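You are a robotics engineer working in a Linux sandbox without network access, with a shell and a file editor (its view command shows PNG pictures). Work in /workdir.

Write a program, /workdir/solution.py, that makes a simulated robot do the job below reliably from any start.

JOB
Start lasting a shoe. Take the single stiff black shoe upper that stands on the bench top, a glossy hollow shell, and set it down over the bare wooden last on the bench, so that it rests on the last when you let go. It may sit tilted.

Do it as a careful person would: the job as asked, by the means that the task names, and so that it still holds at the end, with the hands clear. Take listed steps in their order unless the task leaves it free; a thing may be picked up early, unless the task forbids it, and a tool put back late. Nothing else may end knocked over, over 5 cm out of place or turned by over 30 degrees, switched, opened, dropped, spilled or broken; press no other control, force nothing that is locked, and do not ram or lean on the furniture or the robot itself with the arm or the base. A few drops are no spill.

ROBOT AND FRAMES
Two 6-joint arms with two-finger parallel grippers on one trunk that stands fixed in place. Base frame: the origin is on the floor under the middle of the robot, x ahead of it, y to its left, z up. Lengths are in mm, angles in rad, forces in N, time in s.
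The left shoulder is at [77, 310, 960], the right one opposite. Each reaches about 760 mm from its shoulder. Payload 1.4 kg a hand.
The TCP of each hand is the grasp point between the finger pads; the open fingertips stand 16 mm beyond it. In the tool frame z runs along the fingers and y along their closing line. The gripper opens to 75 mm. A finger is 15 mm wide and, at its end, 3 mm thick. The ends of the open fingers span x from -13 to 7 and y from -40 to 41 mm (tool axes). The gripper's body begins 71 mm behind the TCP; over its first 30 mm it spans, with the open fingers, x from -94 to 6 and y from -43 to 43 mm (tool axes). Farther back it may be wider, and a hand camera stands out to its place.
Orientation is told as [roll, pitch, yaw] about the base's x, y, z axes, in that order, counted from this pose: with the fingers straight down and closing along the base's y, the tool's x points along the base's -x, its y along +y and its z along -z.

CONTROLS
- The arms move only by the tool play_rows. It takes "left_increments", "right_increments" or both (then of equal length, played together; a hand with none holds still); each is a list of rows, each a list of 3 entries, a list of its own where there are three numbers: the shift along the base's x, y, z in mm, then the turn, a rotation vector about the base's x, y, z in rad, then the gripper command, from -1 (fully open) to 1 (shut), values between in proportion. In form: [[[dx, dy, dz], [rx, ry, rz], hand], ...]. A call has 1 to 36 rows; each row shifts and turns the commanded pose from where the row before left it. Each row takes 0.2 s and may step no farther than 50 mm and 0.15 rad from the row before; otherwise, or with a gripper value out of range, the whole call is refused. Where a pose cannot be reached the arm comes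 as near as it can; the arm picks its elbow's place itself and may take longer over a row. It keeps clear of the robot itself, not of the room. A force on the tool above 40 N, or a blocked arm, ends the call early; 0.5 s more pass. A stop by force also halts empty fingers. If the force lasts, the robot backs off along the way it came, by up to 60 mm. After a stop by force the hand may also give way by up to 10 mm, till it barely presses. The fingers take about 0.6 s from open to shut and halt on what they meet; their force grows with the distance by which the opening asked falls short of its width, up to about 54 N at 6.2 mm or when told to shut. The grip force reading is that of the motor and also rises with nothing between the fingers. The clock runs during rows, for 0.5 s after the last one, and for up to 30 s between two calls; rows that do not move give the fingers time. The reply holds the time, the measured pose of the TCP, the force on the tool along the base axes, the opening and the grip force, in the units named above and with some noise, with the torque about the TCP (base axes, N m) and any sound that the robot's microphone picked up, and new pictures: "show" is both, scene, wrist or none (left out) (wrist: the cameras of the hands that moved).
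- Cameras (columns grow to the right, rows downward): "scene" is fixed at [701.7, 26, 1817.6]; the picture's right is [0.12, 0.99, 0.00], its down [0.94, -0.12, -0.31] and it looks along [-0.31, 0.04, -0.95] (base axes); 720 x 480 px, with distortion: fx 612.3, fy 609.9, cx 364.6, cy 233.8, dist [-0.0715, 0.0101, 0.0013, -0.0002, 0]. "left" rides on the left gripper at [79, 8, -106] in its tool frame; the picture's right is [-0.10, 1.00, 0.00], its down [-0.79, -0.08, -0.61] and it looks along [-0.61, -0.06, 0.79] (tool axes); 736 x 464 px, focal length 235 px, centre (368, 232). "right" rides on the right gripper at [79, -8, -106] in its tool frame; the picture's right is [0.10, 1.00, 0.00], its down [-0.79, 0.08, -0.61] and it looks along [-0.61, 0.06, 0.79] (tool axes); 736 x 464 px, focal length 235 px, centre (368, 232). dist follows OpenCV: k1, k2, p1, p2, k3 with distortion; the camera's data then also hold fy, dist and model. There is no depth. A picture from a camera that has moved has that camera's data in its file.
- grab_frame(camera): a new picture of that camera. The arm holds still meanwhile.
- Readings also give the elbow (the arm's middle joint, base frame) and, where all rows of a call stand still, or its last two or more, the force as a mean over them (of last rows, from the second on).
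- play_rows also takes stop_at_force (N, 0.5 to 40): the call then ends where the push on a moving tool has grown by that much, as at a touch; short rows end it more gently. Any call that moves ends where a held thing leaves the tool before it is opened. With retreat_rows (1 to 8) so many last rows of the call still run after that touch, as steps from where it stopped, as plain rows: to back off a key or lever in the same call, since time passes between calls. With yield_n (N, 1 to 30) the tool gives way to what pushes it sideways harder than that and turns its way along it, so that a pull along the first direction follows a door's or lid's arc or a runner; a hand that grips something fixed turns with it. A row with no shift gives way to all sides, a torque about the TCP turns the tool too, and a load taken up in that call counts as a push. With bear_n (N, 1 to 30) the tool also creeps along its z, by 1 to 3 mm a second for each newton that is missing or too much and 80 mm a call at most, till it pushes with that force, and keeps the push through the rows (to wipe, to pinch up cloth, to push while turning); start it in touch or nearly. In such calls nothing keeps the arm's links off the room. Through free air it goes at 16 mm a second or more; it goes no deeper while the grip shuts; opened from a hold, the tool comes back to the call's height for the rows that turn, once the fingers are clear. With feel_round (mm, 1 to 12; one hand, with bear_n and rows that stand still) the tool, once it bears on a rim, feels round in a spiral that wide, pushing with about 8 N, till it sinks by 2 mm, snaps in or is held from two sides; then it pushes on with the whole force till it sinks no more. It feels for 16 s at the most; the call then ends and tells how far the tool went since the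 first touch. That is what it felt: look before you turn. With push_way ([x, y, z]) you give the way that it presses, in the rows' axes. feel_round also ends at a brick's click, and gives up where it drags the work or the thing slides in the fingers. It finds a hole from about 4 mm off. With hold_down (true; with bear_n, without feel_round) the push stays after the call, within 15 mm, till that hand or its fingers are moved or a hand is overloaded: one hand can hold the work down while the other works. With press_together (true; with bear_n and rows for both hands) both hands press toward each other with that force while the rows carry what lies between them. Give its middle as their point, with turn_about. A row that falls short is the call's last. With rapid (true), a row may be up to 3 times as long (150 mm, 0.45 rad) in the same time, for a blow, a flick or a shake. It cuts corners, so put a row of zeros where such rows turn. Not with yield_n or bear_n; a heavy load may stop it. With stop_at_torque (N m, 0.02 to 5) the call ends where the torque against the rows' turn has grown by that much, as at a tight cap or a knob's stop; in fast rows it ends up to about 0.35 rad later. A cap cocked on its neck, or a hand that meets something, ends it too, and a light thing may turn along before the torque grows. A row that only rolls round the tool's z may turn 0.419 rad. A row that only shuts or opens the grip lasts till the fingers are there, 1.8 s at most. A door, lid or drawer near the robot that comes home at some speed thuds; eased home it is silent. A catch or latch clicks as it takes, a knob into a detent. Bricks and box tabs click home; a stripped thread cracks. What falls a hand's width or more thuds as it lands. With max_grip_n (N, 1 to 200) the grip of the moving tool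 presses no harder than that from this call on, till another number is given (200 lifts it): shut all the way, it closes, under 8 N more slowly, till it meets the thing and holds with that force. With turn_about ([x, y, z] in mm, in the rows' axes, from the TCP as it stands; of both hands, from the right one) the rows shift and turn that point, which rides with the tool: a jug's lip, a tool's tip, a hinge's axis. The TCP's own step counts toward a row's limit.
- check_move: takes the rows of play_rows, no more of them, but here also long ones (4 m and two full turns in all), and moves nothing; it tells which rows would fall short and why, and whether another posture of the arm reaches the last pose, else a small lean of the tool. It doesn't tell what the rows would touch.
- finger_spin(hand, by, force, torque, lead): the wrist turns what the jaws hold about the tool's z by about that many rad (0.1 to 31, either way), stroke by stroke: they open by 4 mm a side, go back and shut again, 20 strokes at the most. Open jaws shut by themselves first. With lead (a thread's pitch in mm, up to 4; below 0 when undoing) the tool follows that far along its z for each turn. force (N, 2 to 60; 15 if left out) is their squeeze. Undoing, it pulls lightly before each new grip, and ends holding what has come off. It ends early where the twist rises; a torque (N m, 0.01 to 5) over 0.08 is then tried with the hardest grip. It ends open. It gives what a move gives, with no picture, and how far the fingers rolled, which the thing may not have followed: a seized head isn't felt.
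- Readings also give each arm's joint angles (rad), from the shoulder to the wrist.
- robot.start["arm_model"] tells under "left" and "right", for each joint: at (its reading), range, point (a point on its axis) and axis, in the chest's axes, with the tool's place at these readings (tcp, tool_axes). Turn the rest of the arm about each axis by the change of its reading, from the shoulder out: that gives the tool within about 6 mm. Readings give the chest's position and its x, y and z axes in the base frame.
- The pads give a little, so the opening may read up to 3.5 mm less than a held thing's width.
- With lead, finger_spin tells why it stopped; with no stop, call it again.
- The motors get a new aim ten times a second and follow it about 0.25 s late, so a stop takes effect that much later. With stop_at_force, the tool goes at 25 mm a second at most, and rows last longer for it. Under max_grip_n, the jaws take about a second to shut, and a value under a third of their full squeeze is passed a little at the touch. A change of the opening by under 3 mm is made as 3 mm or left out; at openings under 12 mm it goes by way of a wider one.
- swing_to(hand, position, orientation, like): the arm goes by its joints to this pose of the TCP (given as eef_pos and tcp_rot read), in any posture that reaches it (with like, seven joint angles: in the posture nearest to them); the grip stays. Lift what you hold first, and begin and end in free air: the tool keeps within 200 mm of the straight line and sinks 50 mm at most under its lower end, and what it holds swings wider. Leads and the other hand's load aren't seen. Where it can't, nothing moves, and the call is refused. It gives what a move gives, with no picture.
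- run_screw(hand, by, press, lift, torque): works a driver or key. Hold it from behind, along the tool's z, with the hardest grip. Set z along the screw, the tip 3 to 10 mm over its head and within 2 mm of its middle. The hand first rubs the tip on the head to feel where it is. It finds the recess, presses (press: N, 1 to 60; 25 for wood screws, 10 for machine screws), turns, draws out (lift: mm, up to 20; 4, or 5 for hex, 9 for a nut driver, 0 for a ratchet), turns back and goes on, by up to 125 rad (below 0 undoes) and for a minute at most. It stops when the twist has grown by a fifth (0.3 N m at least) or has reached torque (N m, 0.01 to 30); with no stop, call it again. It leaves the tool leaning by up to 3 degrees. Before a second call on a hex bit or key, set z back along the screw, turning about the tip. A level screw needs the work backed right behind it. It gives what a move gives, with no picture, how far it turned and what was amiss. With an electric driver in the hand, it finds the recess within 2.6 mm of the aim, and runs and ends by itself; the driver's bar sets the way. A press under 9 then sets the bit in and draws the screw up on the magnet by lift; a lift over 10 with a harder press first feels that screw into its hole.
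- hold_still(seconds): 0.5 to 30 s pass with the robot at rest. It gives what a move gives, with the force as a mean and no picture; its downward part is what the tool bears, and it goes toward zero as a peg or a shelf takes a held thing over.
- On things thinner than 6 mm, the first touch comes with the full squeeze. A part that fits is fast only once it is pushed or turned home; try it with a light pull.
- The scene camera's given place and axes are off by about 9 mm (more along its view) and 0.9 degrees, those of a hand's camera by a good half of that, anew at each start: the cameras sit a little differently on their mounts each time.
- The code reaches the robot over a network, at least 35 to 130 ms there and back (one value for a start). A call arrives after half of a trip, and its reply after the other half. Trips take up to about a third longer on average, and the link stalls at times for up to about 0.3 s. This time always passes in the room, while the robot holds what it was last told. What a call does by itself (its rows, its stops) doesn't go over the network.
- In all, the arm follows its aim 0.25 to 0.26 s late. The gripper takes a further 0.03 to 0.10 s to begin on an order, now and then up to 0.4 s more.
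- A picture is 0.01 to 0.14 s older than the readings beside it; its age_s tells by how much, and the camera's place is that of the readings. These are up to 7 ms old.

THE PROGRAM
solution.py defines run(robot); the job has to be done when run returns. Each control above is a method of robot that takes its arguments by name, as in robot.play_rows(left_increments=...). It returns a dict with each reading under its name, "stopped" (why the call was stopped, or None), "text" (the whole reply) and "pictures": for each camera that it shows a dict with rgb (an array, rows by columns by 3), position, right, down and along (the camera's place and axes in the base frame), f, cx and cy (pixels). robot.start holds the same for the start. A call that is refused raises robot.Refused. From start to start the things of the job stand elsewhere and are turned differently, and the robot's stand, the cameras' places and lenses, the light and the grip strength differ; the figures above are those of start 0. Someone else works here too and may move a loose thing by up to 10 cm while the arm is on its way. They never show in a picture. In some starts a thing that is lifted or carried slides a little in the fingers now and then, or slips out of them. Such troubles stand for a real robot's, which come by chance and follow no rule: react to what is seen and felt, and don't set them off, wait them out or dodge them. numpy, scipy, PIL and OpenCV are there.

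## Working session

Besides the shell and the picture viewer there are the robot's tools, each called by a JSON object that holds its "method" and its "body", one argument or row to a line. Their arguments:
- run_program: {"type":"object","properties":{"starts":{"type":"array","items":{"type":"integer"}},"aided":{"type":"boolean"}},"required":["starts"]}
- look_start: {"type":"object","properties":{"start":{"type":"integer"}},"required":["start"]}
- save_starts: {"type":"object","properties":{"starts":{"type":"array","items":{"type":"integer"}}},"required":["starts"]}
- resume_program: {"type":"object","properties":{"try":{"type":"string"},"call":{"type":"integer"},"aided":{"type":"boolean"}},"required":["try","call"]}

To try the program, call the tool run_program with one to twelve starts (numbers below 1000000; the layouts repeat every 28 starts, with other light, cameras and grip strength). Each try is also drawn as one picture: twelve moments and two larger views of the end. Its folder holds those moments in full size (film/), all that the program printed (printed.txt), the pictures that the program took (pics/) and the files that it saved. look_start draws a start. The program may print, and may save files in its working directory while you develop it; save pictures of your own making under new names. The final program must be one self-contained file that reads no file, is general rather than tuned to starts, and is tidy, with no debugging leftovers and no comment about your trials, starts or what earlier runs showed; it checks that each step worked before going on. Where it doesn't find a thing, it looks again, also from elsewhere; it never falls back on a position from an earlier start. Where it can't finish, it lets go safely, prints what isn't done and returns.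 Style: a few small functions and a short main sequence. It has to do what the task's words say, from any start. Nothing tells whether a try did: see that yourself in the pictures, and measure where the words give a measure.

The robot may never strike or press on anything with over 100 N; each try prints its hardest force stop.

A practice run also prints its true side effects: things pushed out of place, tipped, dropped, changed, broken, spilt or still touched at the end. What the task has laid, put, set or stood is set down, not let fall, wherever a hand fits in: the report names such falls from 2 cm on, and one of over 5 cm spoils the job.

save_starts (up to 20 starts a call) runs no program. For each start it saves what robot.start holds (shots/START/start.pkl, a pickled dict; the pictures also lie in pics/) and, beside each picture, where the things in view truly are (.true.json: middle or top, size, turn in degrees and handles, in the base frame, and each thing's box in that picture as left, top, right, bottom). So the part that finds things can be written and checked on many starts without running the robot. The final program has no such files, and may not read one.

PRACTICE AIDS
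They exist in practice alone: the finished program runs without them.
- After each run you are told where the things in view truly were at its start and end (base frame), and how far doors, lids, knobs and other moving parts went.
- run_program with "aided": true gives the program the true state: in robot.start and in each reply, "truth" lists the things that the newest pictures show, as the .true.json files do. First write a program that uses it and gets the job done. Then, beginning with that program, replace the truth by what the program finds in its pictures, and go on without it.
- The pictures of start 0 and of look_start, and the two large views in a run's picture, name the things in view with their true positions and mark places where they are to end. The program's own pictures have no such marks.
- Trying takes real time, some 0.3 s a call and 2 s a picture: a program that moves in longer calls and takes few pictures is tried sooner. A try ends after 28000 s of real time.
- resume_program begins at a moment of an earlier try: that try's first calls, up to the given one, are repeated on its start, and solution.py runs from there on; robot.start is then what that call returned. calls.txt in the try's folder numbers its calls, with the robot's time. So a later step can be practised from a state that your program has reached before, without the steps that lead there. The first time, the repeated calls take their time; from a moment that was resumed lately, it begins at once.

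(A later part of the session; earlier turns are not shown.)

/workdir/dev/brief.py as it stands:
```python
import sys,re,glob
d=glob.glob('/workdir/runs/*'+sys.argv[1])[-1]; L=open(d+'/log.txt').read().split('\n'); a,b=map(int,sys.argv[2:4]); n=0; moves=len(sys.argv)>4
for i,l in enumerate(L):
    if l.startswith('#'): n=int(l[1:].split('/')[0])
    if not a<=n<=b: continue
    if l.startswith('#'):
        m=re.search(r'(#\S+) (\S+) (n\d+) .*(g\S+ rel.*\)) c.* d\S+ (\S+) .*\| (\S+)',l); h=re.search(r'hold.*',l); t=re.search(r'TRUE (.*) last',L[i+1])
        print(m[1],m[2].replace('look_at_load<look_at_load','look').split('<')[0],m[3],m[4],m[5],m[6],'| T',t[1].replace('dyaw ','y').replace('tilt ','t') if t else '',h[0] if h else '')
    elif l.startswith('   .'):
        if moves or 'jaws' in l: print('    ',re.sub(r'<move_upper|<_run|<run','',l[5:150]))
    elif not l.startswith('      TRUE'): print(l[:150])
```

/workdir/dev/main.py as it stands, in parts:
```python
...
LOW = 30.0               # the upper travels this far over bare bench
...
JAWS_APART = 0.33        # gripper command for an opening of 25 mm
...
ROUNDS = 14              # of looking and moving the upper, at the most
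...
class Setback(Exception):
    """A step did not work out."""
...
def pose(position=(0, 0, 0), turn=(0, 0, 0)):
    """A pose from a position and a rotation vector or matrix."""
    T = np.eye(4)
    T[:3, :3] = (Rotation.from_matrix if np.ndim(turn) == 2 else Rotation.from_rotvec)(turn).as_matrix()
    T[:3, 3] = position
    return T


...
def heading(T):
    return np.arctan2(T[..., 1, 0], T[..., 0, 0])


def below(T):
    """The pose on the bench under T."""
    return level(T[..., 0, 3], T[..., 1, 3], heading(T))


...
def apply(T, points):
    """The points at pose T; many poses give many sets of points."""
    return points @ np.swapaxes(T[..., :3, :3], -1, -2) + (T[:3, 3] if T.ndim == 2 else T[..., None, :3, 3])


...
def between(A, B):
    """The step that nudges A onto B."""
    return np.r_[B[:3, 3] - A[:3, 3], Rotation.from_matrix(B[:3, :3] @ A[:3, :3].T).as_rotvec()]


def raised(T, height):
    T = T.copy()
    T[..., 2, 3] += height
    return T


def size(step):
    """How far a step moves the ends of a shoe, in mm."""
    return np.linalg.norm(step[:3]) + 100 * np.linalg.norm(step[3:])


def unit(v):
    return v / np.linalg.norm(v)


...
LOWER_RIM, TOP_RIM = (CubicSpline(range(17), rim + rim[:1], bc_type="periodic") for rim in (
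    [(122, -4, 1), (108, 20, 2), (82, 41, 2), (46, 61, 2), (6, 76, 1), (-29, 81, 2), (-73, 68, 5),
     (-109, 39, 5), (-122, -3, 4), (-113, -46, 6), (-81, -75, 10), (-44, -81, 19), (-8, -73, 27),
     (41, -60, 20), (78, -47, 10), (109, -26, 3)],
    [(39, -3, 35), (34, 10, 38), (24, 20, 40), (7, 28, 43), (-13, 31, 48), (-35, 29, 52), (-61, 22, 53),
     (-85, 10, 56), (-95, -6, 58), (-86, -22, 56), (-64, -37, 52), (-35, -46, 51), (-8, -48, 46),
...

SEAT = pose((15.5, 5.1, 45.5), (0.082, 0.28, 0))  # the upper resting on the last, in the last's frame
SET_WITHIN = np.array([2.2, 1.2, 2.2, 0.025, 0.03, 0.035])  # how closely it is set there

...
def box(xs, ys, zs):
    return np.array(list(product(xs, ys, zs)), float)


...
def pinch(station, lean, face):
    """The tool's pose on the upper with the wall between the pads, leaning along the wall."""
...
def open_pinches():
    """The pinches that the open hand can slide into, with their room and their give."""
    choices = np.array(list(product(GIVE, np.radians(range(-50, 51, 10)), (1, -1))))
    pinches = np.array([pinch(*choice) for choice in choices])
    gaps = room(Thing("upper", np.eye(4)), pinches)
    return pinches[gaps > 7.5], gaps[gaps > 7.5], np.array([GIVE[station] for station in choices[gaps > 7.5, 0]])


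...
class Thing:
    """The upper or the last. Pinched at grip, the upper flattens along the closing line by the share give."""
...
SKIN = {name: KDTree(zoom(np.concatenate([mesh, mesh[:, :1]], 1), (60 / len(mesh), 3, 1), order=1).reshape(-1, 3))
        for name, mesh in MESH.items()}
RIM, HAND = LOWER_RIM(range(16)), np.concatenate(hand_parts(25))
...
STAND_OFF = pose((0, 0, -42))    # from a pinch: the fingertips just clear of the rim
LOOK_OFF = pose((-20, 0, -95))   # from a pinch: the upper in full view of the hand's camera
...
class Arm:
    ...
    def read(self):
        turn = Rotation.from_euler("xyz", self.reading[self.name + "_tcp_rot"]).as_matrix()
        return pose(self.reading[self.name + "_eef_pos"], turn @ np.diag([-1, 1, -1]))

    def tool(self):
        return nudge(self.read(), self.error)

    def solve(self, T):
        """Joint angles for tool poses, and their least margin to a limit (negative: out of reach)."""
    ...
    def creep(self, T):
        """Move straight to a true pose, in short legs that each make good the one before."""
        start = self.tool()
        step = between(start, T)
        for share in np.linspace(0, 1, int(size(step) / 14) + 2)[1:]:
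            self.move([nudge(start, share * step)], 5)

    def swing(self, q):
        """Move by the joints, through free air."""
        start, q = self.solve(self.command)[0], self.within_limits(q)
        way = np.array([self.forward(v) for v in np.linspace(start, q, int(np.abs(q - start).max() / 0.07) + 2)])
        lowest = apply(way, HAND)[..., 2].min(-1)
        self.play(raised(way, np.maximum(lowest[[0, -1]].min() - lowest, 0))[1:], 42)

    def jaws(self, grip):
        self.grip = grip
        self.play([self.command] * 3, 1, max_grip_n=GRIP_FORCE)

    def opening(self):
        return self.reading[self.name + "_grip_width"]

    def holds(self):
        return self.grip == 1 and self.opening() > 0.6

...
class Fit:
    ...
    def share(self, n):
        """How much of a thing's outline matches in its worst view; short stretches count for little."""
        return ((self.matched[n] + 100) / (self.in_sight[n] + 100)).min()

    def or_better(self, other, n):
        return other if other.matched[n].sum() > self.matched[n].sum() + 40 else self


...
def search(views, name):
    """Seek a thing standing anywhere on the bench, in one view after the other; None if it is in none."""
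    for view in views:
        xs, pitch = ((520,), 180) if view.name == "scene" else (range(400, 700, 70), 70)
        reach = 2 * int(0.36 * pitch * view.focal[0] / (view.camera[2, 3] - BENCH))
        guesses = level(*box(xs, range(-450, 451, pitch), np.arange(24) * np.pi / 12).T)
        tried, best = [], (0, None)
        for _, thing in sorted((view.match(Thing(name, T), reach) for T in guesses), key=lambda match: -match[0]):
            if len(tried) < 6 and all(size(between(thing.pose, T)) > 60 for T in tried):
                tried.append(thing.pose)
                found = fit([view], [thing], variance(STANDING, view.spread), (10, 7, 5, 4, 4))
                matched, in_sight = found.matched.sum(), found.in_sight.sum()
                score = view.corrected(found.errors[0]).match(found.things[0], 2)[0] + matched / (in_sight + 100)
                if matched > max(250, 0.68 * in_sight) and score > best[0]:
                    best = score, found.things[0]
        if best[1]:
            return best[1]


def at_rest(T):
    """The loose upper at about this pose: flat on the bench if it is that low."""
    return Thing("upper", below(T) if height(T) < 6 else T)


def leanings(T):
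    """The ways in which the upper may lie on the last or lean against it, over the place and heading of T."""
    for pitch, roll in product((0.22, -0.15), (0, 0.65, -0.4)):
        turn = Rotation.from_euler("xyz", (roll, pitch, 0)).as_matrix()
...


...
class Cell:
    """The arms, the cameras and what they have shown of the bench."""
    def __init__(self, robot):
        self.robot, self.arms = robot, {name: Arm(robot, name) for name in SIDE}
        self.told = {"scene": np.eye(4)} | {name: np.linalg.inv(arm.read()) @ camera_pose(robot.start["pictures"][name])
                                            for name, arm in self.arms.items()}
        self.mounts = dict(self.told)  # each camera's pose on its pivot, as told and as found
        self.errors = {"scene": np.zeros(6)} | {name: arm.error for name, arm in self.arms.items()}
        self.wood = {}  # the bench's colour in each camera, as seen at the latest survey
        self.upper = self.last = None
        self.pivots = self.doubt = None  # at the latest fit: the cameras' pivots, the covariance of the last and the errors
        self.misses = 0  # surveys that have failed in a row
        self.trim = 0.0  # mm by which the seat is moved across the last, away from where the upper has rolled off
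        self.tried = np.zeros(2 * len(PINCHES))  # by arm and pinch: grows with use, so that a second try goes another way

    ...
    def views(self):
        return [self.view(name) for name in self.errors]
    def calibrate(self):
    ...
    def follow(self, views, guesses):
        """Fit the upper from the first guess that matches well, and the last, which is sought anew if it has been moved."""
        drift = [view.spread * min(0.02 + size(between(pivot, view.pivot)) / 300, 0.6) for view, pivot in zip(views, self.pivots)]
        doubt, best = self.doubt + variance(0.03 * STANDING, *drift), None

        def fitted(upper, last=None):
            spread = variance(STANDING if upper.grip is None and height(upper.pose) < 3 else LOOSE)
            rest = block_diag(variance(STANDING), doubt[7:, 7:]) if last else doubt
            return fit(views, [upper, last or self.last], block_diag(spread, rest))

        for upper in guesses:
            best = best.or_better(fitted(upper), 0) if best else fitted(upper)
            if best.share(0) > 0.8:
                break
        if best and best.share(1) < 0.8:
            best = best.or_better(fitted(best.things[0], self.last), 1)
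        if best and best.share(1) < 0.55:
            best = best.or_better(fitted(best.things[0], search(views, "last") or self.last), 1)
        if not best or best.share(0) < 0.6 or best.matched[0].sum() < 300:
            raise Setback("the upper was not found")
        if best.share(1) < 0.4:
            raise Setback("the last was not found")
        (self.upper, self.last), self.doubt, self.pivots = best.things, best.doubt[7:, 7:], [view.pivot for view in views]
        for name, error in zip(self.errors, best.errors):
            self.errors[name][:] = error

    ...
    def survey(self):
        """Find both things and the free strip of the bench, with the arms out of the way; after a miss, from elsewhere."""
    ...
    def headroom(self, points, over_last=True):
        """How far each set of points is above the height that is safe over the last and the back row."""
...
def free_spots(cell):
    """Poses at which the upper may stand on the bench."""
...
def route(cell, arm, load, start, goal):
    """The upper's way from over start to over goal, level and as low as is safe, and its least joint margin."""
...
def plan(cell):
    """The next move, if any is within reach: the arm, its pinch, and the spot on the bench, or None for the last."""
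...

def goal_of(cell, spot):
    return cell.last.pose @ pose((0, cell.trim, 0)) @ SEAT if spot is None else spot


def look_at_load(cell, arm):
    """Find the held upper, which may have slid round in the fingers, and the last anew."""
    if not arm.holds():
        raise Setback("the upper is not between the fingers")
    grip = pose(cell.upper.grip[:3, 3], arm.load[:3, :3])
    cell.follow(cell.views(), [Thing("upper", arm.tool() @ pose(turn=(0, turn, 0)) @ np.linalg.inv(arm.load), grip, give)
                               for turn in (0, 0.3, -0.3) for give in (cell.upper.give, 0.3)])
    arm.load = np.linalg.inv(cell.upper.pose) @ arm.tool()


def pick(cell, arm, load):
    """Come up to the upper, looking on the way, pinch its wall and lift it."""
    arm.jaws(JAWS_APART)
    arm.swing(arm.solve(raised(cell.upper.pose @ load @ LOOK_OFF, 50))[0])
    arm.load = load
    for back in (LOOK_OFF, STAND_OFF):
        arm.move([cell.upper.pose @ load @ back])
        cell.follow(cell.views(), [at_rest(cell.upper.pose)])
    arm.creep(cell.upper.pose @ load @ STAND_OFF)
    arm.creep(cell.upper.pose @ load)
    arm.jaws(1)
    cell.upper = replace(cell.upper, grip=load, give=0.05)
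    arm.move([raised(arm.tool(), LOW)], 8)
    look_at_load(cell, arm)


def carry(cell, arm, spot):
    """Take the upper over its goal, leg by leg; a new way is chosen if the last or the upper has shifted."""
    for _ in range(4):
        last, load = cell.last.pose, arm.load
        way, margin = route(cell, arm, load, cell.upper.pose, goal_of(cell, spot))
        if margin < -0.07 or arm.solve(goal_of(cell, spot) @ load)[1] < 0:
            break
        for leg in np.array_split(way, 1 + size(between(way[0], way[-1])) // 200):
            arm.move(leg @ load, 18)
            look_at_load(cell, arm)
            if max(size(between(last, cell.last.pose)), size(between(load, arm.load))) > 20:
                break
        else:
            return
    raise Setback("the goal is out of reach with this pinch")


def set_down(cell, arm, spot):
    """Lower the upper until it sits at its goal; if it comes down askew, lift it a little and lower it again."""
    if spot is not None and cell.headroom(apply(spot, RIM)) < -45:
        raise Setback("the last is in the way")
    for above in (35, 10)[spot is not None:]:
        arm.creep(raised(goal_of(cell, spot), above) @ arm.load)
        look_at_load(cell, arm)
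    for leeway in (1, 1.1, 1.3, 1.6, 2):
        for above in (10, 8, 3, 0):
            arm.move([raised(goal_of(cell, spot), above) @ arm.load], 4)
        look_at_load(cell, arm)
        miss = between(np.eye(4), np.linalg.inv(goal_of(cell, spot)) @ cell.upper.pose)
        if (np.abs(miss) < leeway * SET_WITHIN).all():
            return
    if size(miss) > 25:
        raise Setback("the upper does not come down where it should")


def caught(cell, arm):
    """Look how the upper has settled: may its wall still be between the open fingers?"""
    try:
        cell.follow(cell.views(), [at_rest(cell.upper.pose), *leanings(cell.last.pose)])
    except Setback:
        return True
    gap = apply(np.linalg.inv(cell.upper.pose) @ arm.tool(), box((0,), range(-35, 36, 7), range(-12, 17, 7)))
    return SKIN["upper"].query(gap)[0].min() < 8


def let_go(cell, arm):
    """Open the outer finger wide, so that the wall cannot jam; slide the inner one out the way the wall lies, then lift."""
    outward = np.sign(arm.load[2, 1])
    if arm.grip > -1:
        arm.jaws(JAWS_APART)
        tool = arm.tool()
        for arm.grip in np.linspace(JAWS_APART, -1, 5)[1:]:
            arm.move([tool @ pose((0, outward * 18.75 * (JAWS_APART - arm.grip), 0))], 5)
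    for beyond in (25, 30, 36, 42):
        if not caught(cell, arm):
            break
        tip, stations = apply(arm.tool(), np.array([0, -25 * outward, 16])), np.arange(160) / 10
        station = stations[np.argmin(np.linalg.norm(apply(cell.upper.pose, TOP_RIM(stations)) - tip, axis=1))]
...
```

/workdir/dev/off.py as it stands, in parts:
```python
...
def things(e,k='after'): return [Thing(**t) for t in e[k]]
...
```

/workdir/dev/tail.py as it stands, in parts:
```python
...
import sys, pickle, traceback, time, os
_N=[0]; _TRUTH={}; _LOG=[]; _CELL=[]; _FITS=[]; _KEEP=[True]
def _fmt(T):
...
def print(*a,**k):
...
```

```bash
cd /workdir/dev && python3 - <<'E'
s=open('main.py').read()
def rep(a,b,n=1):
    global s
    assert s.count(a)==n,(a,s.count(a))
    s=s.replace(a,b)
rep('SEAT = pose((15.5, 5.1, 45.5), (0.082, 0.28, 0))  # the upper resting on the last, in the last\'s frame\n',
    'MIDDLE = np.array([0, 0, 29])  # of the upper\nSEAT = pose((13.5, 5.3, 46), (0.11, 0.27, 0))  # the upper resting on the last, in the last\'s frame\n')
rep('range(-50, 51, 10)','range(-50, 41, 10)')
rep('self.opening() > 0.6','self.opening() > 0.25')
rep('''        return other if other.matched[n].sum() > self.matched[n].sum() + 40 else self
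''','''        return other if other.matched[n].sum() > self.matched[n].sum() + 40 and other.share(n) > self.share(n) else self
''')
rep('''                if matched > max(250, 0.68 * in_sight) and score > best[0]:
''','''                on_bench = (np.abs(found.things[0].pose[:2, 3] - (550, 0)) < (250, 600)).all()
                if on_bench and matched > max(250, 0.68 * in_sight) and score > best[0]:
''')
rep('''        if best.share(1) < 0.4:
''','''        if best.share(1) < 0.4 and best.in_sight[1].max() > 300:
''')
rep('''        self.trim = 0.0  # mm by which the seat is moved across the last, away from where the upper has rolled off
''','''        self.trim = np.zeros(3)  # how far the seat is moved on the last, away from where the upper has slid off
''')
a=s.index('def goal_of'); 
s=s[:a]+'''def goal_of(cell, spot):
    return cell.last.pose @ pose(cell.trim) @ SEAT if spot is None else spot


def trim_seat(cell):
    """Move the seat a little against the way in which the upper has left it."""
    drift = apply(np.linalg.inv(cell.last.pose) @ cell.upper.pose, MIDDLE) - apply(SEAT, MIDDLE)
    cell.trim = np.clip(cell.trim - unit(drift) * (2, 2, 0), -3.5, 3.5)


def look_at_load(cell, arm):
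    """Find the held upper, which may have slid in the fingers, and the last anew."""
    if not arm.holds():
        raise Setback("the upper is not between the fingers")
    grip = pose(cell.upper.grip[:3, 3], arm.load[:3, :3])
    slides = [pose((0, 0, -depth), (0, turn, 0)) for depth, turn in ((0, 0), (0, 0.3), (0, -0.3), (20, 0), (0, 0.6), (0, -0.6))]
    cell.follow(cell.views(), [Thing("upper", arm.tool() @ slide @ np.linalg.inv(arm.load), grip, give)
                               for slide in slides for give in (cell.upper.give, 0.3)])
    arm.load = np.linalg.inv(cell.upper.pose) @ arm.tool()


def shut(cell, arm, load):
    arm.jaws(1)
    arm.load, cell.upper = load, replace(cell.upper, grip=load, give=0.05)


def lift(cell, arm, load):
    shut(cell, arm, load)
    arm.move([raised(arm.tool(), LOW)], 8)
    look_at_load(cell, arm)


def pick(cell, arm, load):
    """Come up to the upper, looking on the way, pinch its wall and lift it."""
    arm.jaws(JAWS_APART)
    arm.swing(arm.solve(raised(cell.upper.pose @ load @ LOOK_OFF, 50))[0])
    arm.load = load
    for back in (LOOK_OFF, STAND_OFF):
        arm.move([cell.upper.pose @ load @ back])
        cell.follow(cell.views(), [at_rest(cell.upper.pose)])
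    arm.creep(cell.upper.pose @ load @ STAND_OFF)
    arm.creep(cell.upper.pose @ load)
    lift(cell, arm, load)


'''+s[s.index('def carry'):s.index('def set_down')]+'''def set_down(cell, arm, spot):
    """Lower the upper until it sits at its goal; if it comes down askew, lift it a little and lower it again."""
    if spot is not None and cell.headroom(apply(spot, RIM)) < -45:
        raise Setback("the last is in the way")
    for above in (35, 10)[spot is not None:]:
        arm.creep(raised(goal_of(cell, spot), above) @ arm.load)
        look_at_load(cell, arm)
    for again in range(3):
        for above in (10, 8, 3, 0):
            arm.move([raised(goal_of(cell, spot), above + 0.8 * again) @ arm.load], 4)
        look_at_load(cell, arm)
        miss = between(np.eye(4), np.linalg.inv(goal_of(cell, spot)) @ cell.upper.pose)
        if (np.abs(miss) < (1 + 0.3 * again) * SET_WITHIN).all():
            return
    if size(miss) > 25:
        raise Setback("the upper does not come down where it should")


def look_at_loose(cell):
    cell.follow(cell.views(), [at_rest(cell.upper.pose), *leanings(cell.last.pose)])


def stays(cell, arm):
    """Open the jaws by degrees and watch the upper: False as soon as it begins to slide off the last."""
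    for grip in (0.85, 0.7, 0.55, JAWS_APART):
        arm.jaws(grip)
        look_at_loose(cell)
        if size(between(cell.last.pose @ SEAT, cell.upper.pose)) > 22:
            return False
    return True


def settle(cell, arm):
    """Set the upper on the last; if it does not stay and its wall is still in the jaws, lift it and set it anew."""
    for _ in range(4):
        set_down(cell, arm, None)
        if stays(cell, arm):
            return
        load = pose((np.linalg.inv(cell.upper.pose) @ arm.tool())[:3, 3], arm.load[:3, :3])
        if (np.linalg.inv(cell.pinch) @ load)[2, 3] < -7:
            return
        trim_seat(cell)
        lift(cell, arm, load)
    raise Setback("the upper does not stay on the last")


def caught(cell, arm):
    """Look how the upper lies: may its wall still be between the open fingers?"""
    with suppress(Setback):
        look_at_loose(cell)
    gap = apply(np.linalg.inv(cell.upper.pose) @ arm.tool(), box((-7, 7), (-12, 0, 12), range(-12, 17, 7)))
    return SKIN["upper"].query(gap)[0].min() < 8


def let_go(cell, arm):
    """Open the jaws, slide them off the wall the way it lies, and shut them to tell that the upper has stayed behind."""
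    arm.jaws(JAWS_APART)
    for beyond in (25, 30, 36):
        if not caught(cell, arm):
            break
        tip, stations = apply(arm.tool(), np.array([0, 0, 16])), np.arange(160) / 10
        station = stations[np.argmin(np.linalg.norm(apply(cell.upper.pose, TOP_RIM(stations)) - tip, axis=1))]
        arm.creep(pose(apply(cell.upper.pose @ pinch(station, 0, 1), np.array([0, 0, -beyond])) - tip) @ arm.tool())
    shut(cell, arm, arm.load)
    if arm.holds():
        raise Setback("the upper has come along with the hand")
    arm.move([raised(arm.tool(), 70)])
    arm.load, arm.grip = None, -1.0


def put_back(cell, arm):
    """Stand the held upper on a near spot that is free and within reach, or else right below."""
    here = arm.tool() @ np.linalg.inv(arm.load)
    spots = sorted((spot for spot in free_spots(cell) if arm.solve(spot @ arm.load)[1] > 0.04),
                   key=lambda spot: size(between(here, spot)))[:40]
    routes = [route(cell, arm, arm.load, here, spot) for spot in spots]
    with suppress(Setback):
        if routes:
            arm.move(max(routes, key=lambda option: round(min(option[1], 0), 2))[0] @ arm.load, 18)
        look_at_load(cell, arm)
    under = below(arm.tool() @ np.linalg.inv(arm.load))
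    cell.upper = at_rest(goal_of(cell, None) if cell.headroom(apply(under, RIM / 2)) < -90 else under)
    with suppress(Setback):
        arm.creep(cell.upper.pose @ arm.load)


def clear_hands(cell):
    """After a setback: put down what is held and take the hand away."""
    for arm in cell.arms.values():
        if arm.holds():
            put_back(cell, arm)
        if arm.load is not None:
            let_go(cell, arm)


def seating(cell):
    """Whether the upper rests over the last, and whether it does so squarely and clear of the bench."""
    T = np.linalg.inv(cell.last.pose) @ cell.upper.pose
    x, y, z = apply(T, MIDDLE)
    over = np.hypot(x, y) < 50 and z > 35 and abs(heading(T)) < 0.6
    return over, over and abs(x) < 32 and abs(y) < 16 and z > 58 and apply(T, RIM)[:, 2].min() > 4


def move_upper(cell, arm, load, spot):
    pick(cell, arm, load)
    carry(cell, arm, spot)
    if spot is None:
        settle(cell, arm, load)
    else:
        set_down(cell, arm, spot)
    let_go(cell, arm)


def run(robot):
    cell = Cell(robot)
    cell.calibrate()
    for rounds_left in reversed(range(ROUNDS)):
        try:
            clear_hands(cell)
            cell.survey()
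            over, square = seating(cell)
            if over:
                trim_seat(cell)
            move = None if square or rounds_left <= 3 * over else plan(cell)
            if not move:
                print("The upper rests on the last." if over else "Not done: the upper could not be set on the last.")
                return
            move_upper(cell, *move)
        except (Setback, robot.Refused) as setback:
            print("Setback:", setback)
    print("Not done: the upper was not seen resting on the last.")
'''
rep('def settle(cell, arm):','def settle(cell, arm, first_load):')
rep('np.linalg.inv(cell.pinch)','np.linalg.inv(first_load)')
open('main.py','w').write(s)
E
python3 plans.py
```

```text
70 20
0 DD l13 m0.21/0.16/0.16 LAST
1 DD l59* m0.24/0.28/0.24 (545 160 120) > l46*** m0.30/0.33/0.30 (545 80 -135) > r12 m0.22/0.21/0.29 LAST
2 DD l19 m0.19/0.25/0.19 (570 0 90) > r19 m0.19/0.24/0.19 LAST
3 DD l46*** m0.30/0.31/0.30 (540 160 150) > l11 m0.31/0.31/0.31 LAST
4 -D r0 m0.20/0.50/0.12 LAST
5 DD l15 m0.29/0.29/0.29 LAST
6 sD l60* m0.24/0.20/0.20 (515 40 15) > r6 m0.23/0.25/0.23 LAST
7 DD l15 m0.29/0.31/0.29 (550 0 135) > r15 m0.29/0.37/0.29 LAST
8 DD l12 m0.29/0.48/0.29 (490 80 -135) > r12 m0.29/0.46/0.29 LAST
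9 -D l32*** m0.16/0.16/0.16 (545 0 135) > r19 m0.19/0.47/0.18 LAST
10 DD l13 m0.21/0.30/0.21 LAST
11 DD r25*** m0.24/0.29/0.24 (520 80 -30) > r4 m0.28/0.33/0.28 LAST
12 DD l63** m0.26/0.33/0.26 (495 160 135) > l13 m0.21/0.28/0.21 LAST
13 DD l6 m0.23/0.25/0.23 (530 40 -45) > r1 m0.30/0.33/0.30 LAST
14 -D l21* m0.23/0.23/0.23 (605 120 -90) > l3 m0.26/0.40/0.26 (545 120 -165) > r13 m0.20/0.20/0.21 LAST
15 sD l11 m0.31/0.50/0.31 (455 80 -135) > r11 m0.31/0.35/0.31 LAST
16 DD l60* m0.27/0.37/0.27 (500 80 15) > r1 m0.30/0.34/0.30 (500 80 -30) > r4 m0.28/0.35/0.28 LAST
17 DD r1 m0.30/0.33/0.30 LAST
18 DD l68** m0.18/0.31/0.18 (500 40 45) > r0 m0.20/0.28/0.20 LAST
19 DD l4 m0.28/0.39/0.28 (490 160 -90) > r12 m0.28/0.26/0.29 LAST
```

```bash
cd /workdir/dev && sed -i 's/_KEEP=\[True\]/_KEEP=[False]/' tail.py && cat main.py tail.py > ../solution.py && python3 -c "import sys; sys.path.insert(0,'..'); import solution"
```

```text
(no output)
```

{"method": "run_program", "body": {
  "starts": [112,113,114,115,116,118,121,122,124,126,128,130],
  "aided": true
}}

```text
start 112: the program ran to its end; ended at 105 s after 100 calls; force stops 0; side effects: none; picture: runs/028_start112/film.png
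truly, at the start (base frame, mm): stiffened upper middle [503.0, 181.0, 829.0], turned 149.0 degrees; right-foot square-toed flat last middle [458.0, -217.0, 839.0], turned 107.0 degrees
truly, at the end (base frame, mm): stiffened upper middle [454.0, -193.0, 869.0], turned 109.0 degrees; right-foot square-toed flat last middle [458.0, -217.0, 839.0], turned 107.0 degrees
truly, parts that move: bench stove knob turns from 0 (shut) to 150 (open) degrees: 0 at the start, 0 to 0 on the way, 0 at the end; pincer handle turns from 0 (shut) to 42 (open) degrees: 10 at the start, 10 to 10 on the way, 10 at the end
The upper rests on the last.

start 113: the program ran to its end; ended at 216 s after 210 calls; force stops 0; side effects: none; picture: runs/028_start113/film.png
truly, at the start (base frame, mm): stiffened upper middle [547.0, 130.0, 829.0], turned 58.0 degrees; right-foot square-toed flat last middle [563.0, -179.0, 839.0], turned -112.0 degrees
truly, at the end (base frame, mm): stiffened upper middle [560.0, -200.0, 870.0], turned -111.0 degrees; right-foot square-toed flat last middle [563.0, -179.0, 839.0], turned -112.0 degrees
truly, parts that move: pincer handle turns from 0 (shut) to 42 (open) degrees: 10 at the start, 10 to 10 on the way, 10 at the end; bench stove knob turns from 0 (shut) to 150 (open) degrees: 0 at the start, 0 to 0 on the way, 0 at the end; heel tack slides from 0 (shut) to 10 (open) mm: 0 at the start, 0 to 0 on the way, 0 at the end
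The upper rests on the last.

start 114: the program ran to its end; ended at 182 s after 175 calls; force stops 0; side effects: none; picture: runs/028_start114/film.png
truly, at the start (base frame, mm): stiffened upper middle [502.0, 130.0, 829.0], turned -7.0 degrees; right-foot square-toed flat last middle [455.0, -223.0, 839.0], turned 108.0 degrees
truly, at the end (base frame, mm): stiffened upper middle [446.0, -202.0, 869.0], turned 109.0 degrees; right-foot square-toed flat last middle [455.0, -223.0, 839.0], turned 108.0 degrees
truly, parts that move: bench stove knob turns from 0 (shut) to 150 (open) degrees: 0 at the start, 0 to 0 on the way, 0 at the end; pincer handle turns from 0 (shut) to 42 (open) degrees: 10 at the start, 10 to 10 on the way, 10 at the end
Setback: the upper is not between the fingers
The upper rests on the last.

start 115: the program ran to its end; ended at 157 s after 149 calls; force stops 0; side effects: none; picture: runs/028_start115/film.png
truly, at the start (base frame, mm): stiffened upper middle [530.0, 177.0, 829.0], turned 114.0 degrees; right-foot square-toed flat last middle [546.0, -48.0, 839.0], turned -178.0 degrees
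truly, at the end (base frame, mm): stiffened upper middle [519.0, -56.0, 868.0], turned -177.0 degrees; right-foot square-toed flat last middle [546.0, -48.0, 839.0], turned -178.0 degrees
truly, parts that move: bench stove knob turns from 0 (shut) to 150 (open) degrees: 0 at the start, 0 to 0 on the way, 0 at the end; pincer handle turns from 0 (shut) to 42 (open) degrees: 10 at the start, 10 to 10 on the way, 10 at the end
The upper rests on the last.

start 116: the program ran to its end; ended at 103 s after 102 calls; force stops 0; side effects: none; picture: runs/028_start116/film.png
truly, at the start (base frame, mm): stiffened upper middle [491.0, 91.0, 829.0], turned 12.0 degrees; right-foot square-toed flat last middle [493.0, -157.0, 839.0], turned 35.0 degrees
truly, at the end (base frame, mm): stiffened upper middle [510.0, -143.0, 870.0], turned 36.0 degrees; right-foot square-toed flat last middle [493.0, -157.0, 839.0], turned 35.0 degrees
truly, parts that move: pincer handle turns from 0 (shut) to 42 (open) degrees: 10 at the start, 10 to 10 on the way, 10 at the end
The upper rests on the last.

start 118: the program ran to its end; ended at 158 s after 148 calls; force stops 0; side effects: none; picture: runs/028_start118/film.png
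truly, at the start (base frame, mm): stiffened upper middle [522.0, 44.0, 829.0], turned 106.0 degrees; right-foot square-toed flat last middle [482.0, -233.0, 839.0], turned -79.0 degrees; lasting margin middle [721.0, -198.0, 900.0], its own corners [[790.0, -170.0, 887.0], [672.0, -169.0, 914.0], [672.0, -222.0, 914.0], [790.0, -238.0, 887.0]], 44% lying open
truly, at the end (base frame, mm): stiffened upper middle [490.0, -257.0, 869.0], turned -78.0 degrees; right-foot square-toed flat last middle [482.0, -233.0, 839.0], turned -79.0 degrees
truly, parts that move: pincer handle turns from 0 (shut) to 42 (open) degrees: 10 at the start, 10 to 10 on the way, 10 at the end; heel tack slides from 0 (shut) to 10 (open) mm: 0 at the start, 0 to 0 on the way, 0 at the end
The upper rests on the last.

start 121: the program ran to its end; ended at 171 s after 162 calls; force stops 0; side effects: none; picture: runs/028_start121/film.png
truly, at the start (base frame, mm): stiffened upper middle [552.0, 44.0, 829.0], turned -107.0 degrees; right-foot square-toed flat last middle [546.0, -302.0, 839.0], turned 42.0 degrees
truly, at the end (base frame, mm): stiffened upper middle [565.0, -285.0, 868.0], turned 45.0 degrees; right-foot square-toed flat last middle [546.0, -302.0, 839.0], turned 42.0 degrees
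truly, parts that move: bench stove knob turns from 0 (shut) to 150 (open) degrees: 0 at the start, 0 to 0 on the way, 0 at the end; pincer handle turns from 0 (shut) to 42 (open) degrees: 10 at the start, 10 to 10 on the way, 10 at the end
Setback: the last was not found
Setback: the last was not found
The upper rests on the last.

start 122: the program ran to its end; ended at 566 s after 401 calls; force stops 0; side effects: none; picture: runs/028_start122/film.png
truly, at the start (base frame, mm): stiffened upper middle [499.0, 238.0, 829.0], turned -120.0 degrees; right-foot square-toed flat last middle [471.0, -174.0, 839.0], turned 129.0 degrees
truly, at the end (base frame, mm): stiffened upper middle [456.0, -158.0, 869.0], turned 127.0 degrees; right-foot square-toed flat last middle [472.0, -176.0, 839.0], turned 124.0 degrees
truly, parts that move: bench stove knob turns from 0 (shut) to 150 (open) degrees: 0 at the start, 0 to 0 on the way, 0 at the end; pincer handle turns from 0 (shut) to 42 (open) degrees: 10 at the start, 10 to 10 on the way, 10 at the end
Setback: the upper has come along with the hand
The upper rests on the last.

start 124: the program ran to its end; ended at 161 s after 156 calls; force stops 0; side effects: none; picture: runs/028_start124/film.png
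truly, at the start (base frame, mm): stiffened upper middle [553.0, 145.0, 829.0], turned 77.0 degrees; right-foot square-toed flat last middle [518.0, -128.0, 839.0], turned 103.0 degrees
truly, at the end (base frame, mm): stiffened upper middle [513.0, -103.0, 869.0], turned 106.0 degrees; right-foot square-toed flat last middle [518.0, -128.0, 839.0], turned 103.0 degrees
truly, parts that move: bench stove knob turns from 0 (shut) to 150 (open) degrees: 0 at the start, 0 to 0 on the way, 0 at the end; pincer handle turns from 0 (shut) to 42 (open) degrees: 10 at the start, 10 to 10 on the way, 10 at the end
The upper rests on the last.

start 126: the program ran to its end; ended at 244 s after 214 calls; force stops 0; side effects: none; picture: runs/028_start126/film.png
truly, at the start (base frame, mm): stiffened upper middle [548.0, 146.0, 829.0], turned -5.0 degrees; right-foot square-toed flat last middle [578.0, -142.0, 839.0], turned 129.0 degrees
truly, at the end (base frame, mm): stiffened upper middle [562.0, -124.0, 869.0], turned 129.0 degrees; right-foot square-toed flat last middle [578.0, -142.0, 839.0], turned 129.0 degrees
truly, parts that move: bench stove knob turns from 0 (shut) to 150 (open) degrees: 0 at the start, 0 to 0 on the way, 0 at the end; pincer handle turns from 0 (shut) to 42 (open) degrees: 10 at the start, 10 to 10 on the way, 10 at the end
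The upper rests on the last.

start 128: the program ran to its end; ended at 171 s after 153 calls; force stops 0; side effects: none; picture: runs/028_start128/film.png
truly, at the start (base frame, mm): stiffened upper middle [560.0, 295.0, 829.0], turned 96.0 degrees; right-foot square-toed flat last middle [482.0, -158.0, 839.0], turned -150.0 degrees; lasting margin middle [721.0, -148.0, 900.0], its own corners [[790.0, -120.0, 887.0], [672.0, -119.0, 914.0], [672.0, -172.0, 914.0], [790.0, -187.0, 887.0]], 44% lying open; pincer handle middle [780.0, -285.0, 809.0], turned to 10.0 degrees (shut 0.0, open 42.0); pincers middle [778.0, -306.0, 809.0], turned 9.0 degrees; shoe on its last middle [790.0, -149.0, 853.0], turned 180.0 degrees; lasting margin middle [721.0, -2.0, 901.0], its own corners [[790.0, 37.0, 887.0], [672.0, 22.0, 915.0], [672.0, -31.0, 916.0], [790.0, -30.0, 887.0]], 49% lying open
truly, at the end (base frame, mm): stiffened upper middle [462.0, -172.0, 869.0], turned -148.0 degrees; right-foot square-toed flat last middle [482.0, -158.0, 839.0], turned -150.0 degrees
truly, parts that move: pincer handle turns from 0 (shut) to 42 (open) degrees: 10 at the start, 10 to 10 on the way, 10 at the end; bench stove knob turns from 0 (shut) to 150 (open) degrees: 0 at the start, 0 to 0 on the way, 0 at the end
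The upper rests on the last.

start 130: the program ran to its end; ended at 145 s after 149 calls; force stops 0; side effects: none; picture: runs/028_start130/film.png
truly, at the start (base frame, mm): stiffened upper middle [456.0, 55.0, 829.0], turned 124.0 degrees; right-foot square-toed flat last middle [469.0, -208.0, 839.0], turned 24.0 degrees; lasting margin middle [671.0, -148.0, 900.0], its own corners [[740.0, -120.0, 887.0], [622.0, -119.0, 914.0], [622.0, -172.0, 914.0], [740.0, -188.0, 887.0]], 44% lying open; lasting margin middle [671.0, -2.0, 901.0], its own corners [[740.0, 37.0, 887.0], [622.0, 22.0, 915.0], [622.0, -31.0, 916.0], [740.0, -31.0, 887.0]], 49% lying open
truly, at the end (base frame, mm): stiffened upper middle [490.0, -196.0, 869.0], turned 26.0 degrees; right-foot square-toed flat last middle [469.0, -208.0, 839.0], turned 24.0 degrees
truly, parts that move: pincer handle turns from 0 (shut) to 42 (open) degrees: 10 at the start, 10 to 10 on the way, 10 at the end
The upper rests on the last.
```

```bash
cd /workdir/dev && echo 114; python3 brief.py 028_start114 1 9 | cut -c1-170; echo 121; python3 brief.py 028_start121 0 4 | cut -c1-170; echo 122; python3 brief.py 028_start122 1 80 | grep -v 'jaws<stays' | cut -c1-150
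```

```text
114
#1/9 survey n13 g0.00 rel(317 -156 1|0 -0 -115) 0.79 0.97 | T c[321, -154, 29] y-115 t1 
PLAN left 66 (515 80 800|0 0 90) near/far 385 680
     10 16.5 jaws<pick l 3 [236.5, 249.7, 1106.3] F [0.4, 0.2, 0.5] w 24.0 0.0 
#2/15 pick n1 g0.00 rel(317 -155 2|0 -0 -115) 0.85 0.93 | T c[321, -154, 29] y-115 t1 
#3/19 pick n2 g0.00 rel(318 -158 2|0 -0 -113) 0.91 0.79 | T c[321, -154, 29] y-115 t1 
     25 34.0 jaws<shut<lift l 3 [475.4, 81.2, 858.3] F [1.0, 0.1, 1.1] w 0.2 0.5 
>> Setback: the upper is not between the fingers
     27 37.1 jaws<let_go<clear_hands l 3 [473.6, 81.0, 884.6] F [2.8, 0.7, -2.4] w 25.1 0.1 
#4/30 look_at_loose n7 g0.00 rel(306 -143 0|0 -0 -114) 0.71 0.85 | T c[309, -147, 29] y-112 t1 
     31 40.2 jaws<shut<let_go l 3 [473.5, 81.1, 885.3] F [3.9, -0.7, -0.8] w 0.0 26.7 
#5/37 survey n1 g0.00 rel(306 -146 1|0 -1 -112) 0.86 0.98 | T c[309, -147, 29] y-112 t1 
PLAN left 18 (545 40 800|0 0 90) near/far 385 680
     38 52.8 jaws<pick l 3 [239.3, 250.0, 1109.4] F [1.2, -0.9, 1.2] w 24.5 0.1 
#6/43 pick n1 g0.00 rel(306 -147 2|1 -0 -112) 0.86 0.96 | T c[309, -147, 29] y-112 t1 
#7/47 pick n1 g0.00 rel(307 -147 1|1 -0 -112) 0.80 0.87 | T c[309, -147, 29] y-112 t1 
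     54 70.7 jaws<shut<lift l 3 [448.1, 72.4, 851.7] F [-2.7, 0.3, 0.8] w 1.8 16.0 
#8/58 look n1 g0.04 rel(293 -153 29|-2 -5 -115) 0.95 0.89 | T c[297, -151, 56] y-115 t5 hold(2 2 1|-1 -1 -4)
#9/62 look n1 g0.06 rel(253 -166 35|0 3 -72) 0.89 0.97 | T c[256, -169, 68] y-70 t2 hold(1 2 3|-2 -5 -5)
121
#1/9 survey n3 g0.00 rel(237 253 -0|-0 -0 -149) 0.82 0.19 | T c[236, 253, 29] y-149 t0 last [546.0, -302.0, 839.0] 42.0 ! the 
>> Setback: the last was not found
#2/14 survey n15 g0.00 rel(237 253 -0|-0 -0 -149) 0.67 0.22 | T c[236, 253, 29] y-149 t0 last [546.0, -302.0, 839.0] 42.0 ! the 
>> Setback: the last was not found
#3/19 survey n1 g0.00 rel(237 253 -0|-0 -0 -148) 0.91 0.97 | T c[236, 253, 29] y-149 t0 
PLAN left 32 (545 0 800|0 0 135) near/far 445 735
     20 27.9 jaws<pick l 3 [244.3, 295.3, 1106.8] F [0.7, -0.3, 0.1] w 24.0 0.1 
#4/26 pick n1 g0.00 rel(238 253 0|-0 -0 -149) 0.96 0.95 | T c[236, 253, 29] y-149 t0 
122
#1/9 survey n13 g0.00 rel(298 -284 8|-0 -0 111) 0.74 0.97 | T c[303, -281, 29] y111 t0 
PLAN left 11 (525 40 800|0 0 150) near/far 395 685
     10 18.2 jaws<pick l 3 [237.5, 250.2, 1106.8] F [-0.7, 1.6, -0.5] w 24.1 0.1 
#2/15 pick n1 g0.00 rel(298 -282 10|-0 -2 111) 0.86 0.92 | T c[303, -281, 29] y111 t0 
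#3/19 pick n1 g0.00 rel(298 -284 9|-1 -2 110) 0.93 0.87 | T c[303, -281, 29] y111 t0 
     25 37.9 jaws<shut<lift l 3 [543.0, 256.7, 867.7] F [-2.4, -1.3, 1.3] w 1.8 9.7 
#4/29 look n1 g0.00 rel(295 -288 40|-0 -2 113) 0.84 0.89 | T c[299, -284, 59] y111 t1 hold(3 2 -2|1 2 2)
#5/33 look n1 g0.00 rel(214 -237 26|0 0 67) 0.97 0.92 | T c[221, -233, 47] y66 t2 hold(3 3 -3|1 2 2)
#6/37 look n1 g0.00 rel(131 -183 31|-1 -2 21) 0.93 0.85 | T c[136, -181, 54] y19 t2 hold(2 2 -2|1 1 2)
#7/42 look n1 g0.00 rel(131 -180 11|-0 -0 20) 0.95 0.85 | T c[135, -176, 34] y19 t2 hold(2 3 -2|1 1 1)
#8/49 look n2 g0.08 rel(131 -179 5|1 -0 22) 0.95 0.78 | T c[135, -176, 28] y20 t2 hold(3 3 -2|1 0 2)
#9/56 look n1 g0.10 rel(131 -181 5|0 -0 20) 0.95 0.89 | T c[135, -178, 29] y19 t2 hold(2 2 -2|1 -1 2)
#10/63 look n2 g0.08 rel(133 -181 6|0 -1 20) 0.94 0.78 | T c[137, -178, 29] y20 t2 hold(2 2 -1|0 -2 2)
     64 76.9 jaws<let_go l 3 [531.0, -4.9, 859.7] F [0.2, 0.1, 1.7] w 25.5 0.0 
#11/67 look_at_loose n1 g0.00 rel(133 -182 6|2 -2 18) 0.96 0.83 | T c[135, -179, 29] y20 t0 
#12/74 look_at_loose n1 g0.00 rel(134 -184 3|0 -1 17) 0.83 0.91 | T c[135, -179, 29] y20 t0 
     75 87.0 jaws<shut<let_go l 3 [542.1, 21.6, 898.0] F [3.3, -1.3, -1.3] w 0.0 0.0 
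#13/81 survey n5 g0.00 rel(132 -182 6|-1 -2 19) 0.83 0.88 | T c[135, -179, 29] y20 t0 
PLAN right 15 None near/far 390 680
     82 100.1 jaws<pick r 3 [238.3, -251.7, 1107.7] F [0.2, -0.5, -0.6] w 24.1 0.0 
#14/87 pick n1 g0.00 rel(133 -180 3|-0 -1 19) 0.98 0.89 | T c[135, -179, 29] y20 t0 
#15/91 pick n1 g0.00 rel(132 -180 3|-0 -1 19) 0.98 0.86 | T c[135, -179, 29] y20 t0 
     96 118.9 jaws<shut<lift r 3 [593.3, 62.7, 864.9] F [-0.9, -0.3, 1.4] w 1.8 10.0 
#16/100 look n1 g0.05 rel(140 -183 29|-2 -4 16) 0.98 0.88 | T c[140, -182, 54] y16 t4 hold(-3 -2 1|-0 -0 -5)
#17/104 look n2 g0.05 rel(60 -119 104|-1 -2 12) 0.99 0.74 | T c[62, -119, 131] y12 t1 hold(-3 -3 1|-0 -0 -5)
#18/108 look n1 g0.06 rel(14 4 105|-0 -2 2) 0.97 0.95 | T c[17, 5, 132] y1 t1 hold(-4 -2 1|-0 -1 -5)
#19/115 look n1 g0.05 rel(11 3 84|6 15 -1) 1.00 0.92 | T c[20, 1, 110] y0 t18 hold(-2 -2 -1|-1 0 -6)
#20/121 look n3 g0.05 rel(15 5 56|7 15 1) 1.00 0.50 | T c[25, 3, 81] y2 t18 hold(-3 -2 -0|-1 0 -5)
#21/128 look n3 g0.07 rel(13 7 44|7 15 0) 0.99 0.39 | T c[22, 4, 69] y1 t19 hold(-3 -2 -0|-1 -0 -5)
#22/132 look_at_loose n2 g0.00 rel(15 15 45|10 15 7) 0.95 0.57 | T c[24, 3, 69] y1 t20 
#23/136 look_at_loose n3 g0.00 rel(15 16 45|10 15 7) 0.96 0.52 | T c[24, 3, 69] y1 t20 
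     137 184.1 jaws<shut<lift r 3 [516.7, -157.0, 905.0] F [-1.6, -0.1, 1.3] w 1.4 35.2 
#24/141 look n2 g0.00 rel(17 4 73|6 15 2) 0.97 0.77 | T c[23, 1, 96] y3 t18 hold(-6 -2 -1|-1 -1 -6)
#25/145 look n1 g0.00 rel(12 3 80|7 16 0) 0.96 0.86 | T c[18, 1, 103] y1 t19 hold(-6 -2 -2|-1 -0 -6)
#26/150 look n2 g0.00 rel(14 3 57|6 15 1) 0.98 0.66 | T c[20, 1, 80] y2 t19 hold(-6 -2 -1|-1 -0 -6)
#27/157 look n2 g0.08 rel(13 -4 47|7 15 5) 0.97 0.71 | T c[20, 2, 69] y2 t19 hold(-6 -2 -2|-2 -0 -6)
#28/164 look n3 g0.06 rel(13 2 48|5 15 2) 0.96 0.49 | T c[22, 9, 71] y-1 t19 hold(-6 -2 -2|-1 -1 -6)
#29/168 look_at_loose n2 g0.00 rel(15 15 46|-1 14 0) 0.97 0.67 | T c[23, 12, 69] y0 t16 
     169 217.0 jaws<shut<lift r 3 [510.1, -166.9, 908.4] F [-1.3, 0.1, 1.0] w 1.8 18.6 
#30/173 look n1 g0.02 rel(17 19 82|5 14 0) 0.99 0.82 | T c[25, 15, 105] y0 t17 hold(-2 -2 3|-0 -3 -6)
#31/178 look n2 g0.02 rel(13 2 81|6 15 1) 0.99 0.74 | T c[22, -3, 104] y1 t19 hold(-2 -2 3|-0 -3 -6)
#32/183 look n2 g0.02 rel(13 2 54|7 16 1) 1.00 0.67 | T c[21, -2, 78] y1 t20 hold(-2 -2 3|-0 -3 -6)
#33/190 look n3 g0.04 rel(15 1 48|6 15 1) 0.99 0.55 | T c[23, -3, 71] y1 t19 hold(-2 -2 4|-1 -3 -6)
#34/194 look_at_loose n3 g0.00 rel(15 -2 46|10 14 1) 0.99 0.51 | T c[23, -6, 70] y2 t20 
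#35/198 look_at_loose n1 g0.00 rel(10 -18 39|38 7 8) 0.95 0.85 | T c[16, -35, 56] y10 t40 
     199 255.4 jaws<let_go r 3 [529.5, -153.4, 908.5] F [0.4, 0.0, 1.0] w 25.5 0.1 
#36/202 look_at_loose n1 g0.00 rel(9 -19 39|39 6 9) 0.96 0.84 | T c[15, -35, 56] y10 t40 
#37/206 look_at_loose n1 g0.00 rel(9 -20 40|39 6 9) 0.98 0.88 | T c[15, -35, 56] y10 t40 
#38/210 look_at_loose n2 g0.00 rel(9 -20 39|39 6 9) 1.00 0.76 | T c[15, -35, 56] y9 t40 
     211 263.1 jaws<shut<let_go r 3 [531.7, -150.0, 911.1] F [-0.5, -0.7, 1.0] w 0.3 0.0 
>> Setback: the upper has come along with the hand
#39/215 look n14 g0.08 rel(142 -178 35|4 20 12) 0.24 0.41 | T c[15, -35, 56] y9 t40 hold(1 -7 20|3 21 0)
     219 286.7 jaws<let_go<clear_hands r 3 [585.1, 64.7, 849.8] F [0.7, -0.9, 2.0] w 25.5 0.1 
#40/222 look_at_loose n4 g0.00 rel(8 -20 41|39 7 8) 0.99 0.71 | T c[15, -35, 56] y9 t40 
     223 290.0 jaws<shut<let_go r 3 [584.9, 64.6, 849.4] F [0.5, 0.3, 1.7] w 0.0 0.1 
#41/229 survey n1 g0.00 rel(8 -19 38|40 8 8) 0.93 0.81 | T c[15, -35, 56] y9 t40 
PLAN right 18 None near/far 390 685
     230 304.2 jaws<pick r 3 [236.8, -250.5, 1105.1] F [-0.5, 0.9, -0.8] w 25.2 0.0 
#42/235 pick n1 g0.00 rel(8 -19 40|39 9 7) 0.95 0.88 | T c[15, -35, 56] y9 t40 
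#43/239 pick n1 g0.00 rel(7 -20 40|39 9 7) 0.96 0.95 | T c[15, -35, 56] y9 t40 
     244 321.3 jaws<shut<lift r 3 [562.8, -142.9, 854.0] F [2.1, 1.5, 0.9] w 1.8 17.3 
#44/248 look n1 g0.01 rel(12 -22 66|37 9 3) 0.94 0.90 | T c[20, -37, 83] y5 t38 hold(-2 2 3|-1 0 -5)
#45/253 look n1 g0.00 rel(17 -2 98|-0 -1 1) 0.96 0.88 | T c[18, -2, 121] y2 t1 hold(-3 3 3|-1 0 -6)
#46/260 look n1 g0.02 rel(12 5 80|7 15 1) 0.96 0.87 | T c[18, 3, 102] y2 t17 hold(-3 3 3|-1 0 -6)
#47/265 look n2 g0.02 rel(13 5 55|7 16 1) 1.00 0.74 | T c[20, 2, 77] y2 t18 hold(-3 3 3|-1 0 -5)
#48/272 look n1 g0.05 rel(13 2 48|7 16 1) 1.00 0.96 | T c[21, 0, 69] y2 t18 hold(-3 3 4|-1 -0 -6)
#49/276 look_at_loose n1 g0.00 rel(18 -5 47|29 15 1) 0.89 0.92 | T c[25, -16, 64] y3 t34 
     277 353.9 jaws<let_go r 3 [526.5, -160.6, 909.3] F [0.4, 0.9, 2.9] w 25.5 0.1 
#50/280 look_at_loose n1 g0.00 rel(16 -4 45|29 15 1) 0.96 0.96 | T c[26, -16, 64] y3 t32 
     281 356.9 jaws<shut<let_go r 3 [523.1, -161.8, 903.9] F [-0.2, -0.2, 1.4] w 0.0 24.0 
#51/287 survey n1 g0.00 rel(17 -5 45|31 16 2) 0.95 0.95 | T c[26, -17, 64] y3 t34 
PLAN right 15 None near/far 390 685
     288 369.4 jaws<pick r 3 [234.0, -249.7, 1104.2] F [1.1, -0.1, 1.7] w 26.9 0.0 
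#52/293 pick n2 g0.00 rel(16 -8 44|28 15 3) 0.98 0.70 | T c[26, -17, 64] y3 t34 
#53/297 pick n2 g0.00 rel(17 -7 47|28 15 2) 0.97 0.58 | T c[26, -17, 64] y3 t34 
     303 391.7 jaws<shut<lift r 3 [543.8, -144.7, 875.0] F [0.0, 0.8, 2.6] w 1.8 13.7 
#54/307 look n2 g0.04 rel(21 -16 71|23 12 -1) 0.91 0.63 | T c[28, -26, 89] y-1 t29 hold(-4 -2 0|-0 -2 -5)
#55/311 look n2 g0.02 rel(18 3 98|0 -0 -1) 0.94 0.76 | T c[18, 4, 118] y-1 t1 hold(-3 -2 -0|-1 -1 -5)
#56/318 look n2 g0.01 rel(9 4 82|6 15 -0) 0.97 0.73 | T c[17, 3, 102] y2 t18 hold(-1 -2 -2|-1 -1 -6)
#57/324 look n3 g0.01 rel(14 6 55|6 15 1) 0.99 0.43 | T c[21, 6, 75] y3 t18 hold(-1 -2 -1|-1 -1 -6)
#58/331 look n3 g0.06 rel(13 6 48|6 15 2) 0.97 0.43 | T c[21, 5, 68] y3 t18 hold(-3 -2 -0|-1 -2 -6)
#59/335 look_at_loose n3 g0.00 rel(14 5 49|5 15 1) 0.96 0.45 | T c[23, 4, 70] y3 t18 
#60/339 look_at_loose n2 g0.00 rel(15 15 49|5 16 10) 0.96 0.68 | T c[24, 5, 69] y2 t18 
     340 453.0 jaws<shut<lift r 3 [517.8, -161.8, 899.1] F [-1.5, 0.2, 1.7] w 1.8 16.3 
#61/344 look n2 g0.03 rel(17 8 77|6 16 1) 0.96 0.67 | T c[23, 7, 97] y2 t19 hold(-1 -2 4|-1 -0 -6)
#62/348 look n2 g0.04 rel(13 3 80|6 15 1) 0.94 0.77 | T c[21, 1, 101] y2 t19 hold(-1 -2 4|-0 -0 -6)
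#63/353 look n2 g0.02 rel(13 5 57|7 15 1) 0.98 0.70 | T c[19, 2, 77] y2 t19 hold(-0 -2 3|-1 -0 -6)
#64/360 look n3 g0.07 rel(15 2 47|7 15 0) 0.98 0.44 | T c[21, 1, 67] y2 t18 hold(-1 -3 3|-2 -0 -6)
#65/367 look n3 g0.11 rel(13 4 46|7 15 1) 0.97 0.44 | T c[18, 3, 66] y3 t18 hold(-1 -3 3|-2 -1 -6)
#66/371 look_at_loose n3 g0.00 rel(16 4 50|9 15 0) 0.98 0.48 | T c[22, 3, 71] y3 t19 
#67/375 look_at_loose n3 g0.00 rel(17 3 49|5 15 -0) 0.97 0.48 | T c[24, 3, 69] y3 t18 
#68/379 look_at_loose n3 g0.00 rel(17 3 49|5 15 -0) 0.96 0.48 | T c[24, 3, 69] y3 t18 
#69/383 look_at_loose n3 g0.00 rel(17 3 49|5 15 0) 0.96 0.48 | T c[24, 3, 69] y3 t18 
     384 537.6 jaws<let_go r 3 [523.5, -162.0, 894.6] F [-0.1, -0.8, 0.6] w 25.5 0.1 
#70/387 look_at_loose n3 g0.00 rel(17 3 49|5 15 0) 0.96 0.48 | T c[24, 3, 69] y3 t18 
#71/394 look_at_loose n2 g0.00 rel(17 4 52|7 15 0) 0.98 0.67 | T c[24, 3, 69] y3 t18 
     395 557.1 jaws<shut<let_go r 3 [489.2, -162.1, 928.1] F [1.9, 0.8, -1.3] w 0.0 19.0 
#72/401 survey n2 g0.00 rel(16 1 48|6 16 1) 0.88 0.88 | T c[24, 3, 69] y3 t18 
>> The upper rests on the last.
```

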